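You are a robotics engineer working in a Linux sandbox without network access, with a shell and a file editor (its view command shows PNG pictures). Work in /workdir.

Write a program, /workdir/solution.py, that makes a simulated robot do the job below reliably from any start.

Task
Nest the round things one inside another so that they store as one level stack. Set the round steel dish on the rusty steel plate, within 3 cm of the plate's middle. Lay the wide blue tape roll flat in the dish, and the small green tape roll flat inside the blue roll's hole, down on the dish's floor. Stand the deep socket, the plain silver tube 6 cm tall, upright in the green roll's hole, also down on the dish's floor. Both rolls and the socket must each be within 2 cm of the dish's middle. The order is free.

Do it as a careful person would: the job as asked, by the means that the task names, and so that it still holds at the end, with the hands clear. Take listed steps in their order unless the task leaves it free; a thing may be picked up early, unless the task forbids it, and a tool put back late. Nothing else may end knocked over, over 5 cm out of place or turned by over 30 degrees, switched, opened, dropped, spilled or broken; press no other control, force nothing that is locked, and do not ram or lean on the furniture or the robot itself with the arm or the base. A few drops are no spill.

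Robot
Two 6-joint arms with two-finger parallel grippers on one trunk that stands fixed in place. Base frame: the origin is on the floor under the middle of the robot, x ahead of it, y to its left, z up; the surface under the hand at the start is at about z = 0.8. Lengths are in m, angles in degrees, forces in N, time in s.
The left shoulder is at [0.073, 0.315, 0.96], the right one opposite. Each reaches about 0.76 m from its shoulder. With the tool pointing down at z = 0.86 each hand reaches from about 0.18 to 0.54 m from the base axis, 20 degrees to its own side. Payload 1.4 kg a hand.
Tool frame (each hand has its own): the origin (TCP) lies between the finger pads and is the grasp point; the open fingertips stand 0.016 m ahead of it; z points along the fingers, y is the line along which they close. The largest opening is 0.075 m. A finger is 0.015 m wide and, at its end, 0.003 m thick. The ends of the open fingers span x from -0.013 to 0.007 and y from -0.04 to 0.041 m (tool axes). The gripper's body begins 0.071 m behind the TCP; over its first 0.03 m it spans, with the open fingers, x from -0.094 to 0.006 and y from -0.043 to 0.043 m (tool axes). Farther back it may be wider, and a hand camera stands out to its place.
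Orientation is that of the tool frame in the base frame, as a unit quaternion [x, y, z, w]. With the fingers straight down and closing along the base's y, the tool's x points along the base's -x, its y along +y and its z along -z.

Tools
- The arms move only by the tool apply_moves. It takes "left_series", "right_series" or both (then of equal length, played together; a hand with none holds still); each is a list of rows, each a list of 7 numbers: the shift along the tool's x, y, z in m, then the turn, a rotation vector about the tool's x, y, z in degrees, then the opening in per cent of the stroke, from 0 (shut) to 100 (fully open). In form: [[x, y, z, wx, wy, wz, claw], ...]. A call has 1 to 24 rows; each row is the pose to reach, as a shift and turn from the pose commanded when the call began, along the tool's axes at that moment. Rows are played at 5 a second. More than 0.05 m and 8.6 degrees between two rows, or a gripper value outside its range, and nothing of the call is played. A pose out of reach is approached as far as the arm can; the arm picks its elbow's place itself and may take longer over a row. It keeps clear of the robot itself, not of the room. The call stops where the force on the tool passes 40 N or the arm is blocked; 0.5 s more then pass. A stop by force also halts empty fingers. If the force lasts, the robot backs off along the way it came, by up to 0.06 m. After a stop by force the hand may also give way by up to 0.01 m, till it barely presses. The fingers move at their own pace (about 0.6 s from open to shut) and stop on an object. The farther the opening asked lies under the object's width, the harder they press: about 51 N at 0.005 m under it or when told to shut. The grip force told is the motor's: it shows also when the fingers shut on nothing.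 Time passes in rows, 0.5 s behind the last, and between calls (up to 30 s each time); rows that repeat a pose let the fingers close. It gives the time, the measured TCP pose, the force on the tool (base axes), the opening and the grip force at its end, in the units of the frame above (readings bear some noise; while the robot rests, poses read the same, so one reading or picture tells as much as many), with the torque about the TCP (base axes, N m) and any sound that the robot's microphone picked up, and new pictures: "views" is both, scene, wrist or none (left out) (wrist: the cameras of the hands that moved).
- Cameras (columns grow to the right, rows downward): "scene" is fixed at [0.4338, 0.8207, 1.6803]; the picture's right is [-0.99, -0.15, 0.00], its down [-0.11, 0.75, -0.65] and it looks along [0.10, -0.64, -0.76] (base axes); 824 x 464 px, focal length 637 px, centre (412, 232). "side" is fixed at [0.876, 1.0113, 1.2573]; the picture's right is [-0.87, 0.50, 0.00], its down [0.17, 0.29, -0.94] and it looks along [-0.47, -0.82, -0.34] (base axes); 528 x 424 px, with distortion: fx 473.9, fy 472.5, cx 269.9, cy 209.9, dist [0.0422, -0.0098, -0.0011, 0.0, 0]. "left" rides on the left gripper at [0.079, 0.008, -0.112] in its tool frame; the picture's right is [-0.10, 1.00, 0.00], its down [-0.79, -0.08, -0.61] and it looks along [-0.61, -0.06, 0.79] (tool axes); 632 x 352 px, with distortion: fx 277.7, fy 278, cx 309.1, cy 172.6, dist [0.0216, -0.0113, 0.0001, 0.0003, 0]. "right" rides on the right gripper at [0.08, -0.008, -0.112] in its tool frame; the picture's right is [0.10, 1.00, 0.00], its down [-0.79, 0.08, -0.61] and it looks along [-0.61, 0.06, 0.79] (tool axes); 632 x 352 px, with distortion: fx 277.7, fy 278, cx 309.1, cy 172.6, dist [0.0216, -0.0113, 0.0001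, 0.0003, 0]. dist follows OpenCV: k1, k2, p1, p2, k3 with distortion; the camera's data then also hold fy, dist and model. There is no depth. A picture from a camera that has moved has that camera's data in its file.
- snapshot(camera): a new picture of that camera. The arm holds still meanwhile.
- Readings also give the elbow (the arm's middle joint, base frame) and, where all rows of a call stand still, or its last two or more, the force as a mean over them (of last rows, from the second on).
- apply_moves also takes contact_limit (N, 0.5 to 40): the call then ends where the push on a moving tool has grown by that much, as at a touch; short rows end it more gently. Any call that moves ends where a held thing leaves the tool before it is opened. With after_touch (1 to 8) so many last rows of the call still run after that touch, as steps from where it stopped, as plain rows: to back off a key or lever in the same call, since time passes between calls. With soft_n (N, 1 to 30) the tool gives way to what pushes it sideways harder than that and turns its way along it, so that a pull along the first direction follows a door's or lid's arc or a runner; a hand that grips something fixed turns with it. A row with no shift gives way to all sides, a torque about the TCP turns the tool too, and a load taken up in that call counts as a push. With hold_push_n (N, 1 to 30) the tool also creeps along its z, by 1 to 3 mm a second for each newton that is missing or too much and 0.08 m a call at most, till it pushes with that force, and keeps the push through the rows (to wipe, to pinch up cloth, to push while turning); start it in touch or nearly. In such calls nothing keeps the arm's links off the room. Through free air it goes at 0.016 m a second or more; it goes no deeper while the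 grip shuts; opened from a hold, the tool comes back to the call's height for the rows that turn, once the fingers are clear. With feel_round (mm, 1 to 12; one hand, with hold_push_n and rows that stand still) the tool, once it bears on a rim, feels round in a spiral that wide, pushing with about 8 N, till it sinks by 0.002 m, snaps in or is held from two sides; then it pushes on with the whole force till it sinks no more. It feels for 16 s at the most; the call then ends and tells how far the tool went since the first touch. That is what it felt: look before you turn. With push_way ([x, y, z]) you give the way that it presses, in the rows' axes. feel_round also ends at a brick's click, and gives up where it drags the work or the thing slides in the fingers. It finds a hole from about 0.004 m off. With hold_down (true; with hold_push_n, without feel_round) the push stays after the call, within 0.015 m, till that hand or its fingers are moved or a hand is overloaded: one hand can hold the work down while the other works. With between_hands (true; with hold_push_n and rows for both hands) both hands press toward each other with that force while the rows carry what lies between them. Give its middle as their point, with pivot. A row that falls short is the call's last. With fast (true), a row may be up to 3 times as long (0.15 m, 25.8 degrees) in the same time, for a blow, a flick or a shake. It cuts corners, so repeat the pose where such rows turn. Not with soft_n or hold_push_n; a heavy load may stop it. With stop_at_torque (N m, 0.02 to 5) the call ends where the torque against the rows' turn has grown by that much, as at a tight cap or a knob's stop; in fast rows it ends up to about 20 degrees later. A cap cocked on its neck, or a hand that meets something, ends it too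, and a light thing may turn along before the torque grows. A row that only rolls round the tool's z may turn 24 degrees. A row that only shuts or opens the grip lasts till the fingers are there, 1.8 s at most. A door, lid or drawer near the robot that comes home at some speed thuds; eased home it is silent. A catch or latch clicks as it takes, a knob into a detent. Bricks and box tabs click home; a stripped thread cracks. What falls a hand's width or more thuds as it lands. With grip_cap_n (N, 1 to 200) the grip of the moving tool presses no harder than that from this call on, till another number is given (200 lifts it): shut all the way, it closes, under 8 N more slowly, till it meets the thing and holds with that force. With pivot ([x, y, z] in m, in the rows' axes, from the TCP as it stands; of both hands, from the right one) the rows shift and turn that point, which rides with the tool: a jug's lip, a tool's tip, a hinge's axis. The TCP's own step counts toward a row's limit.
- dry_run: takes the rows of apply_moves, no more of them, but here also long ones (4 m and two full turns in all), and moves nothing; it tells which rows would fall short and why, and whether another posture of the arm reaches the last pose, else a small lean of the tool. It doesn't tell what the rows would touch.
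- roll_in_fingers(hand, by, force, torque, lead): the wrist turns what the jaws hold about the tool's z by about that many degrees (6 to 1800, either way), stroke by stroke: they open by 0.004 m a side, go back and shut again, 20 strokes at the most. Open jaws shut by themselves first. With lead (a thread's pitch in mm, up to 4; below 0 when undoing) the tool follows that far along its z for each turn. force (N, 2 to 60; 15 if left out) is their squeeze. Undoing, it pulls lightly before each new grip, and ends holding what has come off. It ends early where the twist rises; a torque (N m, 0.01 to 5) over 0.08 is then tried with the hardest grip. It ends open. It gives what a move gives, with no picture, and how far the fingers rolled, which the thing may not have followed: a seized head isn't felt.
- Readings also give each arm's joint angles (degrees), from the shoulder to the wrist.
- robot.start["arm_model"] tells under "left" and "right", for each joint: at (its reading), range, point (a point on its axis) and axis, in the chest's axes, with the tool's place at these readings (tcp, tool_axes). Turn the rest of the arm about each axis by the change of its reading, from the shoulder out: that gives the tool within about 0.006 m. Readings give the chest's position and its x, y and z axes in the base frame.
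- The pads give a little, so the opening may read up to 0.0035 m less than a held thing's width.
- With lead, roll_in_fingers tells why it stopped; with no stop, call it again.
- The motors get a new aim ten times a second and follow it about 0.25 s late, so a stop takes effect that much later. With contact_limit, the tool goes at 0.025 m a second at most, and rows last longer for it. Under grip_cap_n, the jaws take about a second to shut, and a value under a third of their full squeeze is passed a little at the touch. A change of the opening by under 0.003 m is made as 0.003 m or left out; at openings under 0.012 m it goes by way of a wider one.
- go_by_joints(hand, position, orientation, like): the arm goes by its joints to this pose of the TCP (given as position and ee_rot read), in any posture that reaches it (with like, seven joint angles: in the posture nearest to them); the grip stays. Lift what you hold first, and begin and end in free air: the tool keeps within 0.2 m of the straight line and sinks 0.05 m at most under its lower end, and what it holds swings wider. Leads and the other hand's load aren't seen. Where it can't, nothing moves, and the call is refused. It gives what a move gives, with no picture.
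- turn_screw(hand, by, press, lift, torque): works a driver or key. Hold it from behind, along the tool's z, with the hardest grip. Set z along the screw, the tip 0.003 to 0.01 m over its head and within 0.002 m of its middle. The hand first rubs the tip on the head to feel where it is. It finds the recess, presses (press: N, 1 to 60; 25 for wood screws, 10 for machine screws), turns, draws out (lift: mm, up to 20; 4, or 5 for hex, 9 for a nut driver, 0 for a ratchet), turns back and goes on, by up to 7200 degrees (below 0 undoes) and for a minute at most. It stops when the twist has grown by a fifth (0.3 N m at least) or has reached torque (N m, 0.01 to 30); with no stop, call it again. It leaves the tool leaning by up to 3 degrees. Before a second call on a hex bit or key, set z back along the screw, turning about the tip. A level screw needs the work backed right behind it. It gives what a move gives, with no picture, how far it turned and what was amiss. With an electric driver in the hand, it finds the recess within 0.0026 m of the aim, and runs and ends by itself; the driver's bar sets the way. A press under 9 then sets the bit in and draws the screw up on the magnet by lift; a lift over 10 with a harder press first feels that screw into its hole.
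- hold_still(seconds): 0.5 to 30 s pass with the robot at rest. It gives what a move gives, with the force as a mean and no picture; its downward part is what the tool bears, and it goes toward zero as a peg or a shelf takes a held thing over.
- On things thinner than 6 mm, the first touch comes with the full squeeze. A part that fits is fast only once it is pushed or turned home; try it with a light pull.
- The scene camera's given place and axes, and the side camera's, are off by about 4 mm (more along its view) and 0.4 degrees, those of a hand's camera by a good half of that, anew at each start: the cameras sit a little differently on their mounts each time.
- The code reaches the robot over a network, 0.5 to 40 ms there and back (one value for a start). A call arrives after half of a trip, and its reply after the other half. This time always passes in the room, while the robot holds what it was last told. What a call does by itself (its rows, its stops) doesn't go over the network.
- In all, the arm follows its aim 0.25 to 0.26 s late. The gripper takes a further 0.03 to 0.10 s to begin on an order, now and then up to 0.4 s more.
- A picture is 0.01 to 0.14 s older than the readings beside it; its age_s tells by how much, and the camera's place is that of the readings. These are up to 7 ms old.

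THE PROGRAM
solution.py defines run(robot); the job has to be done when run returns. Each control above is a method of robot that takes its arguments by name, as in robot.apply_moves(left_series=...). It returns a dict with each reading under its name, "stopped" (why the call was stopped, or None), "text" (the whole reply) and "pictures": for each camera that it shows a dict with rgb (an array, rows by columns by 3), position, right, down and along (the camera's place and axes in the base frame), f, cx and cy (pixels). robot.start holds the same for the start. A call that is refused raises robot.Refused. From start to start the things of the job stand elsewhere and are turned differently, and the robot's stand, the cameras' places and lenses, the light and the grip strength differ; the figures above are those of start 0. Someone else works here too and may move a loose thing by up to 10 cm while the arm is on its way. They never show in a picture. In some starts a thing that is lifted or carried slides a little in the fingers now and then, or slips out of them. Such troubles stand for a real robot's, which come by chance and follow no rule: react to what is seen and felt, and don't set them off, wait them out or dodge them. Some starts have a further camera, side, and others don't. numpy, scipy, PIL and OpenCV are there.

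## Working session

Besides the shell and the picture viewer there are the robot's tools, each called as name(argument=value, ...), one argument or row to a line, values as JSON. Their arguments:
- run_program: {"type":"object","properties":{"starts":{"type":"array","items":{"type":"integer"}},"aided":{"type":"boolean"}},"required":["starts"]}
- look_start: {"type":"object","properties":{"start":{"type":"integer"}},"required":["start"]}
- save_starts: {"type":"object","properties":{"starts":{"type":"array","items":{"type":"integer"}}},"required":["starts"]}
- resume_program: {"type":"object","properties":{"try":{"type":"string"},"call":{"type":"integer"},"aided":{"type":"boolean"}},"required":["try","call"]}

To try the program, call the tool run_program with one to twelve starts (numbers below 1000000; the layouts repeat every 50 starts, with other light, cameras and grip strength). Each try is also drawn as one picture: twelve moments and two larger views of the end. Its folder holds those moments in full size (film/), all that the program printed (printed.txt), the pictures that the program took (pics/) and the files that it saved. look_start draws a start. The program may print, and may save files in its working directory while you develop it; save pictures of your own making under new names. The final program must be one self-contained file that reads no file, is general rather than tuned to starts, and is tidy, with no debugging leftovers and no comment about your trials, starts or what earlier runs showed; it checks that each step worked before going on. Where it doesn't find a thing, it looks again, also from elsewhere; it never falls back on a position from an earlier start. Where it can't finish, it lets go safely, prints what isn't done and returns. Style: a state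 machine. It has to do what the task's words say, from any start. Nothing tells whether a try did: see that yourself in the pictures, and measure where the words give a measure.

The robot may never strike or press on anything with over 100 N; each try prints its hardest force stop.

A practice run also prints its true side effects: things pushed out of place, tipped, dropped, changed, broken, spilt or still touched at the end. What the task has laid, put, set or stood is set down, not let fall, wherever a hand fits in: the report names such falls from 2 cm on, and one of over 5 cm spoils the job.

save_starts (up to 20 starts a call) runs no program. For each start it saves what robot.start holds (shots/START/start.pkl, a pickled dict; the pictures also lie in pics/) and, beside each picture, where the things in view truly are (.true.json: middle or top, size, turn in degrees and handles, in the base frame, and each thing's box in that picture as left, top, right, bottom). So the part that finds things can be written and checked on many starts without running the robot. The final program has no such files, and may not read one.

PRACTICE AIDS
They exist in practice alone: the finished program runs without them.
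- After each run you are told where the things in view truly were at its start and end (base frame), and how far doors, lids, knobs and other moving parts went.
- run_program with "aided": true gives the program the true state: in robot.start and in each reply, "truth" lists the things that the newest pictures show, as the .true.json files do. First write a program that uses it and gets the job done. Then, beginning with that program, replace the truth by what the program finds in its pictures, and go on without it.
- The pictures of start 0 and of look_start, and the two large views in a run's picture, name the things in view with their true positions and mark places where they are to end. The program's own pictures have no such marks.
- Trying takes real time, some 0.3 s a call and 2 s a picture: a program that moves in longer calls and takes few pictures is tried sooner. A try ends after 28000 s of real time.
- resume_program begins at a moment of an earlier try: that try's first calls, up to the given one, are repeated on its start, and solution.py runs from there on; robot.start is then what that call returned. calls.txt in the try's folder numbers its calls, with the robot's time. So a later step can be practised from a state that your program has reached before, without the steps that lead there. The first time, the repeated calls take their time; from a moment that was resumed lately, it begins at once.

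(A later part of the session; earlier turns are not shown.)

```bash
cd /workdir && cat src/e_job.py
```

```text
# ---------------------------------------------------------------- the job

ORDER = (DISH, GREEN, BLUE, SOCKET)
NEST = {DISH: PLATE, GREEN: DISH, BLUE: GREEN, SOCKET: GREEN}
SEAT = {DISH: TABLE + PLATE.height, **dict.fromkeys(ORDER[1:], TABLE + PLATE.height + DISH.floor)}
SHELF = TABLE + 0.164    # what the things in the box stand on
PARKED = np.array([-30, -18, 120, 58, 90, 0.0])
OTHER_HAND = Round("other hand", 0.14, 0.0, 0.4)
ROUNDS = 12              # of planning for each thing


class State(Enum):
    SURVEY = auto()
    CHOOSE = auto()
    PLAN = auto()
    DRAG = auto()
    GRASP = auto()
    PLACE = auto()
    CHECK = auto()
    RECOVER = auto()
    FINISH = auto()
    END = auto()


@dataclass
class Transfer:
    cost: float
    arm: Arm
    grasp: Grasp
    pick: np.ndarray    # the turn about the thing's axis at which it is taken
    spot: np.ndarray = None    # where it is set down for a new grasp, if not in its nest


class Job:
    def __init__(self, robot):
        self.robot = robot
        self.arms = [Arm(robot, side) for side in ("left", "right")]
        self.furniture = {}
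        self.edge = 0.2     # the bench's near edge, till it is seen
        self.poses = {}     # of the things, as last measured
        self.seen_by = {}
        self.nested = []
        self.rounds = dict.fromkeys(ORDER, 0)
        self.setbacks = 0
        self.thing = self.transfer = None

    def run(self):
        state = State.SURVEY
        while state is not State.END:
            try:
                state = getattr(self, state.name.lower())()
            except (Setback, self.robot.Refused) as trouble:
                print(f"{state.name.lower()}: {trouble}")
                state = State.RECOVER

    # ---- what stands where

    def standing(self, *without):
        things = [entry for entry in {**self.furniture, **self.poses}.items() if entry[0] not in without]
        return things + [entry for arm in self.arms for entry in arm.held() if entry[0] not in without]

    def obstacles(self, arm, *without):
        other, = (candidate for candidate in self.arms if candidate is not arm)
        return [(BENCH, shift(self.edge + BENCH.length / 2, 0, 0)), (STAND, shift(-0.04, 0, 0)),
                (CLUTTER, self.furniture[CARTON] @ shift((CARTON.length - CLUTTER.length) / 2, 0, 0)),
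                (OTHER_HAND, shift(*other.frames(PARKED)[4][:2, 3], 0.9)),
                *self.standing(*without, *(shape for shape, _ in arm.held()))]

    def boxed(self, pose):
        return CARTON.distance(carry(inverse(self.furniture[CARTON]), pose[:3, 3])) < 0

    def seat(self, shape):
        return shift(*self.poses[NEST[shape]][:2, 3], SEAT[shape])

    def fixed_views(self):
        return [View(self.robot.snapshot(camera=name)["pictures"][name])
                for name in ("scene", "side") if name in self.robot.start["pictures"]]

    # ---- looking

    def haunts(self, shape):
        """Where a thing may rest: the height, and the middle and half size of the area."""
        yield TABLE, np.array([self.edge + 0.3, 0.05]), np.array([0.33, 0.55])
        if shape is SOCKET:
            yield SHELF, self.furniture[CARTON][:2, 3] - [0.09, 0], np.array([0.1, 0.16])
        support = PLATE if shape is DISH else DISH
        if shape is not PLATE and support in self.poses and (shape is DISH or DISH in self.nested):
            yield SEAT[shape], self.poses[support][:2, 3], np.array([0.07, 0.07])

    def verify(self, shape, guess, view):
        found = fit(shape, guess, [view], self.standing(shape), RESTING)
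        return found if found.share > 0.75 and found.shown > 0.25 else None

    def search(self, shape, view, near=None, reach=0.15):
        """The best match for a thing in a view, anywhere or near a point."""
        best, merit = None, 0
        for base, middle, half in self.haunts(shape):
            low, high = middle - half, middle + half
            if near is not None:
                low, high = np.maximum(low, near[:2] - reach), np.minimum(high, near[:2] + reach)
            if (low < high).all():
                area = np.c_[low - shape.reach, high + shape.reach]
                for score, guess in propose(shape, view, area, base, self.standing(shape)):
                    found = self.verify(shape, guess, view)
                    if found and score * found.share ** 2 > merit:
                        best, merit = found, score * found.share ** 2
        return best

    def sight(self, shape, view, near):
        """Measures a thing in a view of the working hand; tells whether it is there."""
        found = shape in self.poses and self.verify(shape, self.poses[shape], view)
        found = found or self.search(shape, view, near)
        if not found and shape in self.poses:
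            askew = fit_widely(shape, self.poses[shape], [view], self.standing(shape), LOOSE)
            found = askew.share > 0.8 and askew.shown > 0.4 and askew
        if found:
            self.poses[shape], self.seen_by[shape] = found.pose, self.arm
        return bool(found)

    def lookouts(self, arm, point, size):
        """Postures for a look at a point, the best first and each well apart from those before."""
        swing, tilt, distance = (axis.ravel() for axis in np.meshgrid(
            np.arange(-45, 46, 15), np.arange(0, 71, 10), 0.17 + size + np.array([0, 0.04, 0.1])))
        tools = viewpoints(point, arm.heading(point) + swing, tilt, distance)
        joints = arm.joints_for(tools)
        costs = arm.strain(joints) + (tilt / 25) ** 2 + 12 * distance
        eyes = []
        for k in np.argsort(costs)[:np.isfinite(costs).sum()]:
            eye = carry(tools[k], CAMERA)
            hidden = any(shape.hides(carry(inverse(pose), [point]), carry(inverse(pose), eye), 0.003)[0]
                         for shape, pose in self.furniture.items())
            if not hidden and all(np.linalg.norm(eye - other) > 0.08 for other in eyes) \
                    and arm.clearance(joints[k], self.obstacles(arm), STROKE) > 0.025:
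                eyes.append(eye)
                yield joints[k]

    def clues(self, shape):
        """Points to look at for a thing: where it was, where the fixed cameras have it, then all over."""
        top = [0, 0, shape.height]
        if shape in self.poses:
            yield carry(self.poses[shape], top), 2
            del self.poses[shape]
        if not self.arm.load:
            self.park(self.arm)
        for view in self.fixed_views():
            found = self.search(shape, view)
            if found:
                self.poses[shape] = found.pose
                yield carry(found.pose, top), 2
                del self.poses[shape]
        if shape is SOCKET:
            for y in (0.1, -0.05):
                yield carry(self.furniture[CARTON], [-0.11, y, CARTON.height + 0.015]), 1
        for x, y in ((0.15, 0.3), (0.42, 0.3), (0.15, 0.1), (0.15, -0.1), (0.15, -0.3), (0.15, 0.5)):
            yield np.array([self.edge + x, y, TABLE + 0.02]), 1

    def locate(self, shape, arm=None):
        """Looks for a thing with a hand's camera till it is found."""
        for point, looks in self.clues(shape):
            self.take_up(arm or self.arms[int(point[1] < -0.08 and point[2] < SHELF)])
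            for posture in itertools.islice(self.lookouts(self.arm, point, shape.reach), looks):
                self.go(posture, STROKE)
                if self.sight(shape, self.arm.view(), point):
                    return
        raise Setback(f"the {shape.name} is not to be found")

    # ---- moving

    def go(self, posture, opening=None):
        if opening is not None and not self.arm.load:
            self.arm.opening = opening
        self.arm.travel(posture, self.obstacles(self.arm))

    def park(self, arm):
        if np.abs(arm.joints - PARKED).max() > 5:
            arm.travel(PARKED, self.obstacles(arm))

    def take_up(self, arm):
        """Makes an arm the working one and has the other out of its way."""
        self.arm = arm
        for other in self.arms:
            if other is not arm:
                self.park(other)

    def calibrate(self, arm, middle):
        """Looks at the bench from several sides and corrects the arm's readings by its grain."""
        self.take_up(arm)
        pictures, postures = [], []
        for x, y, swing, tilt in ((0.15, 0.14, 0, 10), (0.15, 0.06, -40, 0), (0.17, 0.06, -35, 30), (0.18, 0.02, 0, 35),
                                  (0.17, 0, 35, 30), (0.15, 0, 40, 0), (0.15, -0.04, 0, 0), (0.15, -0.14, 0, 15)):
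            for back in (0, 0.04, 0.08):
                point = np.array([self.edge + x - back / 2, middle - arm.sign * (y - back), TABLE])
                posture = arm.joints_for(viewpoints(point, arm.heading(point) - arm.sign * swing, tilt, 0.25))
                if np.isfinite(arm.strain(posture)) and arm.clearance(posture, self.obstacles(arm), STROKE) > 0.03:
                    self.go(posture, STROKE)
                    pictures.append(arm.picture())
                    postures.append(arm.joints)
                    break
        arm.find_fingers(pictures)
        views = [arm.view(*entry) for entry in zip(pictures, postures)]
        grains = [grain(view, self.standing()) for view in views]
        matches = {(i, j): match(grains[i], grains[j]) for i, j in itertools.combinations(range(len(views)), 2)}
        if sum(len(pairs) > 0 for pairs in matches.values()) < 4:
            raise Setback(f"the {arm.side} hand sees too little of the bench")
        marks = arm.calibrate(np.array(postures), np.array([view.eye for view in views]), matches)
        return marks, [arm.view(*entry) for entry in zip(pictures, postures)]

    # ---- the states

    def survey(self):
        for arm in self.arms:
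            arm.anchor()
            arm.follow([np.r_[arm.joints[0], PARKED[1:]], PARKED])
        views = self.fixed_views()
        score, carton = find_carton(views)
        self.furniture = {CARTON: carton}
        left, right = self.arms
        glance = right.picture(), right.joints
        pail = find_pail([views[0], right.view(*glance)], self.standing())
        self.furniture[PAIL] = shift(0.09 * unit((right.base - pail[:3, 3]) * [1, 1, 0])) @ pail
        self.edge = carton[0, 3] - CARTON.length / 2 - 0.3
        for shape in (BLUE, GREEN, DISH, PLATE, SOCKET):
            for view in views:
                found = self.search(shape, view)
                if found:
                    self.poses[shape] = found.pose
                    break
        self.marks, close = self.calibrate(right, -0.12)
        self.furniture[PAIL] = find_pail([views[0], right.view(*glance), *close[:2]], self.standing(PAIL))
        self.marks, close = self.calibrate(left, 0.2)
        return State.CHOOSE

    def choose(self):
        waiting = [shape for shape in ORDER if shape not in self.nested]
        if not waiting:
            return State.FINISH
        self.thing = waiting[0]
        return State.PLAN

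    def transfers(self, arm, pose):
        """The grasps that an arm can have on the thing at a pose, each with its cost and turn."""
        solids = self.obstacles(arm, self.thing, *self.nested)
        for grasp in rim_grasps(pose) if self.thing is SOCKET and self.boxed(pose) else grasps(self.thing):
            cost, pick = best_turn(arm, pose, grasp, grasp.exit, solids)
            if np.isfinite(cost):
                yield cost + grasp.cost, grasp, pick

    def direct(self, pose):
        """The best transfer of the thing from a pose into its nest."""
        ways = []
        for arm in self.arms:
            solids = self.obstacles(arm, self.thing, PLATE, *self.nested)
            for cost, grasp, pick in self.transfers(arm, pose):
                more, _ = best_turn(arm, self.seat(self.thing), grasp, HOVER * UP, solids)
                if np.isfinite(more):
                    ways.append(Transfer(cost + more, arm, grasp, pick))
        return min(ways, key=lambda way: way.cost, default=None)

    def free_spots(self):
        """Places on the bench that leave room round the thing."""
        x, y = np.meshgrid(self.edge + self.thing.outer + np.arange(0.045, 0.3, 0.03), np.arange(-0.3, 0.46, 0.05))
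        spots = np.c_[x.ravel(), y.ravel(), np.full(x.size, TABLE)]
        room = np.min([shape.distance(carry(inverse(pose), spots)) for shape, pose in self.standing(self.thing)], 0)
        return shift(spots[room > self.thing.outer + 0.05])

    def staged(self, pose):
        """The best transfer of the thing to a spot from which it can be put into its nest."""
        ways = []
        for arm in self.arms:
            solids = self.obstacles(arm, self.thing)
            for cost, grasp, pick in sorted(self.transfers(arm, pose), key=lambda way: way[0])[:3]:
                for spot in self.free_spots():
                    more, _ = best_turn(arm, spot, grasp, HOVER * UP, solids)
                    risk = 0.1 / (spot[0, 3] - self.edge) + 3 * apart(spot, pose)
                    ways.append(Transfer(cost + more + risk, arm, grasp, pick, spot))
        ways = sorted((way for way in ways if np.isfinite(way.cost)), key=lambda way: way.cost)
        return next((way for way in ways[:40] if self.direct(way.spot)), None)

    def plan(self):
        thing, nest = self.thing, NEST[self.thing]
        self.rounds[thing] += 1
        if self.rounds[thing] > ROUNDS:
            return State.FINISH
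        for shape in (nest, thing):
            if shape not in self.seen_by or shape not in self.poses:
                self.locate(shape)
        pose = self.poses[thing]
        self.transfer = None if self.boxed(pose) else self.direct(pose)
        self.transfer = self.transfer or self.staged(pose)
        if self.transfer:
            self.take_up(self.transfer.arm)
            if self.transfer.spot is None and self.seen_by[nest] is not self.arm:
                self.locate(nest, self.arm)
            return State.GRASP
        if thing is SOCKET:
            del self.poses[thing]
            raise Setback("no grasp fits the socket")
        return State.DRAG

    def drag(self):
        """Hooks the shut fingers into the thing and draws it to where it can be grasped."""
        thing, pose = self.thing, self.poses[self.thing]
        ways = []
        for arm in self.arms:
            heading = arm.heading(pose[:3, 3])
            swing, tilt, roll = (axis.ravel() for axis in np.meshgrid(
                np.arange(-30, 31, 10), np.arange(25, 66, 5), np.arange(-75, 76, 15)))
            hooks = (turn("z", heading + swing) @ shift(0.025 - thing.inner, 0, thing.height - 0.01)
                     @ aimed(0, tilt, roll) @ shift(0.001, 0, -0.016))
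            solids = self.obstacles(arm, thing)
            joints = arm.joints_for(shift(pose[:3, 3]) @ hooks)
            clear = np.isfinite(arm.strain(joints))
            clear[clear] = arm.clearance(joints[clear], solids, 0.0) > 0.004
            for k in np.flatnonzero(clear):
                ways.append((arm.strain(joints[k]) + (tilt[k] / 25) ** 2, arm, hooks[k], heading + swing[k]))
        for _, arm, hook, heading in sorted(ways, key=lambda way: way[0])[:30]:
            for length, veer in itertools.product((0.08, 0.12, 0.16, 0.2), (0, -20, 20)):
                pull = carry(turn("z", heading + veer), [-length, 0, 0])
                path = shift(pose[:3, 3] + np.linspace(0, 1, 5)[:, None] * pull)
                joints = arm.joints_for(np.concatenate([path @ hook, raised(path[[0, -1]], 0.03) @ hook]))
                room = min(shape.distance(carry(inverse(place), path[1:, :3, 3])).min() for shape, place in self.standing(thing))
                if np.isfinite(arm.strain(joints)).all() and room > thing.outer + 0.01 \
                        and arm.clearance(joints, self.obstacles(arm, thing), 0.0).min() > 0.003 \
                        and self.direct(shift(-0.25 * pull) @ path[-1]):
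                    return self.pull(arm, hook, pull)
        del self.poses[thing]
        raise Setback(f"the {thing.name} is out of reach")

    def pull(self, arm, hook, way):
        self.take_up(arm)
        pose = self.poses[self.thing]
        self.go(arm.joints_for(raised(shift(pose[:3, 3]) @ hook, 0.03)), 0.0)
        if not self.confirm(pose):
            return State.PLAN
        tool = shift(self.poses[self.thing][:3, 3]) @ hook
        arm.settle(raised(tool, 0.016))
        arm.glide(tool)
        for part in (0.33, 0.67, 1):
            arm.glide(shift(part * way) @ tool)
        arm.glide(shift(0.96 * way + 0.035 * UP) @ tool)
        self.poses[self.thing] = shift(way) @ self.poses[self.thing]
        self.locate(self.thing, arm)
        return State.PLAN

    def confirm(self, pose):
        """Measures the thing from close by; tells whether it is still about where the plan has it."""
        if not self.sight(self.thing, self.arm.view(), pose[:3, 3]):
            self.locate(self.thing)
            return False
        change = difference(self.poses[self.thing], pose)
        return np.linalg.norm(change[:3]) < 0.015 and np.linalg.norm(change[3:]) < 10

    def grasp(self):
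        thing, arm, grasp = self.thing, self.arm, self.transfer.grasp
        hold, pose = self.transfer.pick @ grasp.tool, self.poses[thing]
        self.go(arm.joints_for(shift(grasp.exit) @ pose @ hold), grasp.opening)
        if not self.boxed(pose) and not self.confirm(pose):
            return State.PLAN
        tool = self.poses[thing] @ hold
        arm.settle(shift(0.5 * grasp.exit) @ tool)
        arm.glide(tool)
        arm.settle(tool, 0.0015)
        if arm.miss(tool) > 0.006:
            raise Setback(f"the fingers do not get round the {thing.name}")
        arm.grip(0.0)
        if abs(arm.width - grasp.width) > 0.006:
            raise Setback(f"the fingers closed to {arm.width} m, not on the {thing.name}")
        arm.load = thing, inverse(hold)
        del self.poses[thing]
        arm.glide(shift(grasp.exit) @ arm.tool)
        arm.settle(shift(grasp.exit) @ tool, 0.006, (1, 1, 1))
        self.inspect(arm.view())
        return State.PLACE

    def inspect(self, view):
        """Measures how the thing lies in the fingers."""
        arm = self.arm
        (thing, pose), = arm.held()
        spread = np.kron(np.eye(2), arm.tool[:3, :3]) * [0.003, 0.001, 0.003, 4, 5, 3]
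        found = fit_widely(thing, pose, [view], [], spread, carry(arm.tool, PAD))
        if found.share > 0.65:
            arm.load = thing, inverse(arm.tool) @ found.pose

    def goal(self):
        return self.seat(self.thing) if self.transfer.spot is None else self.transfer.spot

    def bearing(self, goal):
        """The cost and the turn at which the held thing is best set down at a goal."""
        arm = self.arm
        solids = self.obstacles(arm, *((PLATE, *self.nested) if goal[2, 3] > TABLE else ()))
        return best_turn(arm, raised(goal, 0.003), replace(self.transfer.grasp, tool=inverse(arm.load[1])), HOVER * UP, solids)

    def place(self):
        thing, arm, nest = self.thing, self.arm, NEST[self.thing]
        cost, put = self.bearing(self.goal())
        if not np.isfinite(cost):
            raise Setback(f"the {thing.name} cannot be set down as it is held")

        def tool(height):
            return raised(self.goal(), height) @ put @ inverse(arm.load[1])

        self.go(arm.joints_for(tool(HOVER)))
        for height in (HOVER, 0.028):
            arm.settle(tool(height), 0.003)
            view = arm.view()
            self.inspect(view)
            if self.transfer.spot is None:
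                found = fit(nest, self.poses[nest], [view], self.standing(nest), RESTING)
                if found.shown > 0.15 and found.share < 0.5:
                    arm.glide(tool(HOVER))
                    self.locate(nest, arm)
                    raise Setback(f"the {nest.name} was not where it had been")
                if found.shown > 0.25 and found.share > 0.75:
                    self.poses[nest] = found.pose
        if thing is not DISH:
            arm.settle(tool(0.024), 0.0012, (1, 1, 0.3))
        arm.glide(tool(0.005), 0.006)
        arm.settle(tool(0.005), 0.002, (1, 1, 0))
        arm.glide(tool(-0.002), 0.004, free=False)
        if arm.tool[2, 3] > tool(0.009)[2, 3]:
            raise Setback(f"the {thing.name} does not go down")
        self.let_go(self.transfer.grasp.release)
        return State.CHECK

    def let_go(self, opening):
        arm = self.arm
        arm.relax()
        (thing, pose), = arm.held()
        arm.grip(opening)
        arm.load, self.poses[thing] = None, pose
        arm.glide(raised(arm.tool, HOVER), 0.008)

    def check(self):
        thing = self.thing
        self.locate(thing, self.arm)
        pose = self.poses[thing]
        if self.transfer.spot is None and apart(pose, self.seat(thing)) < 0.015 and slope(pose) < 5 \
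                and abs(pose[2, 3] - SEAT[thing]) < 0.006:
            self.nested.append(thing)
        return State.CHOOSE

    def recover(self):
        arm = self.arm
        self.setbacks += 1
        if self.setbacks > 6 or CARTON not in self.furniture:
            return State.END
        if arm.load and arm.width < self.transfer.grasp.width - 0.004:
            (thing, pose), = arm.held()
            arm.load, self.poses[thing] = None, shift(*pose[:2, 3], TABLE)
        if not arm.load:
            self.seen_by.pop(self.thing, None)
            arm.grip(max(arm.opening, self.transfer.grasp.opening if self.transfer else 0))
        if arm.clearance(arm.joints, self.obstacles(arm)) < 0.008:
            arm.glide(raised(arm.tool, HOVER))
        return State.PLACE if arm.load else State.CHOOSE

    def finish(self):
        for arm in self.arms:
            self.park(arm)
        return State.END


def run(robot):
    Job(robot).run()
```

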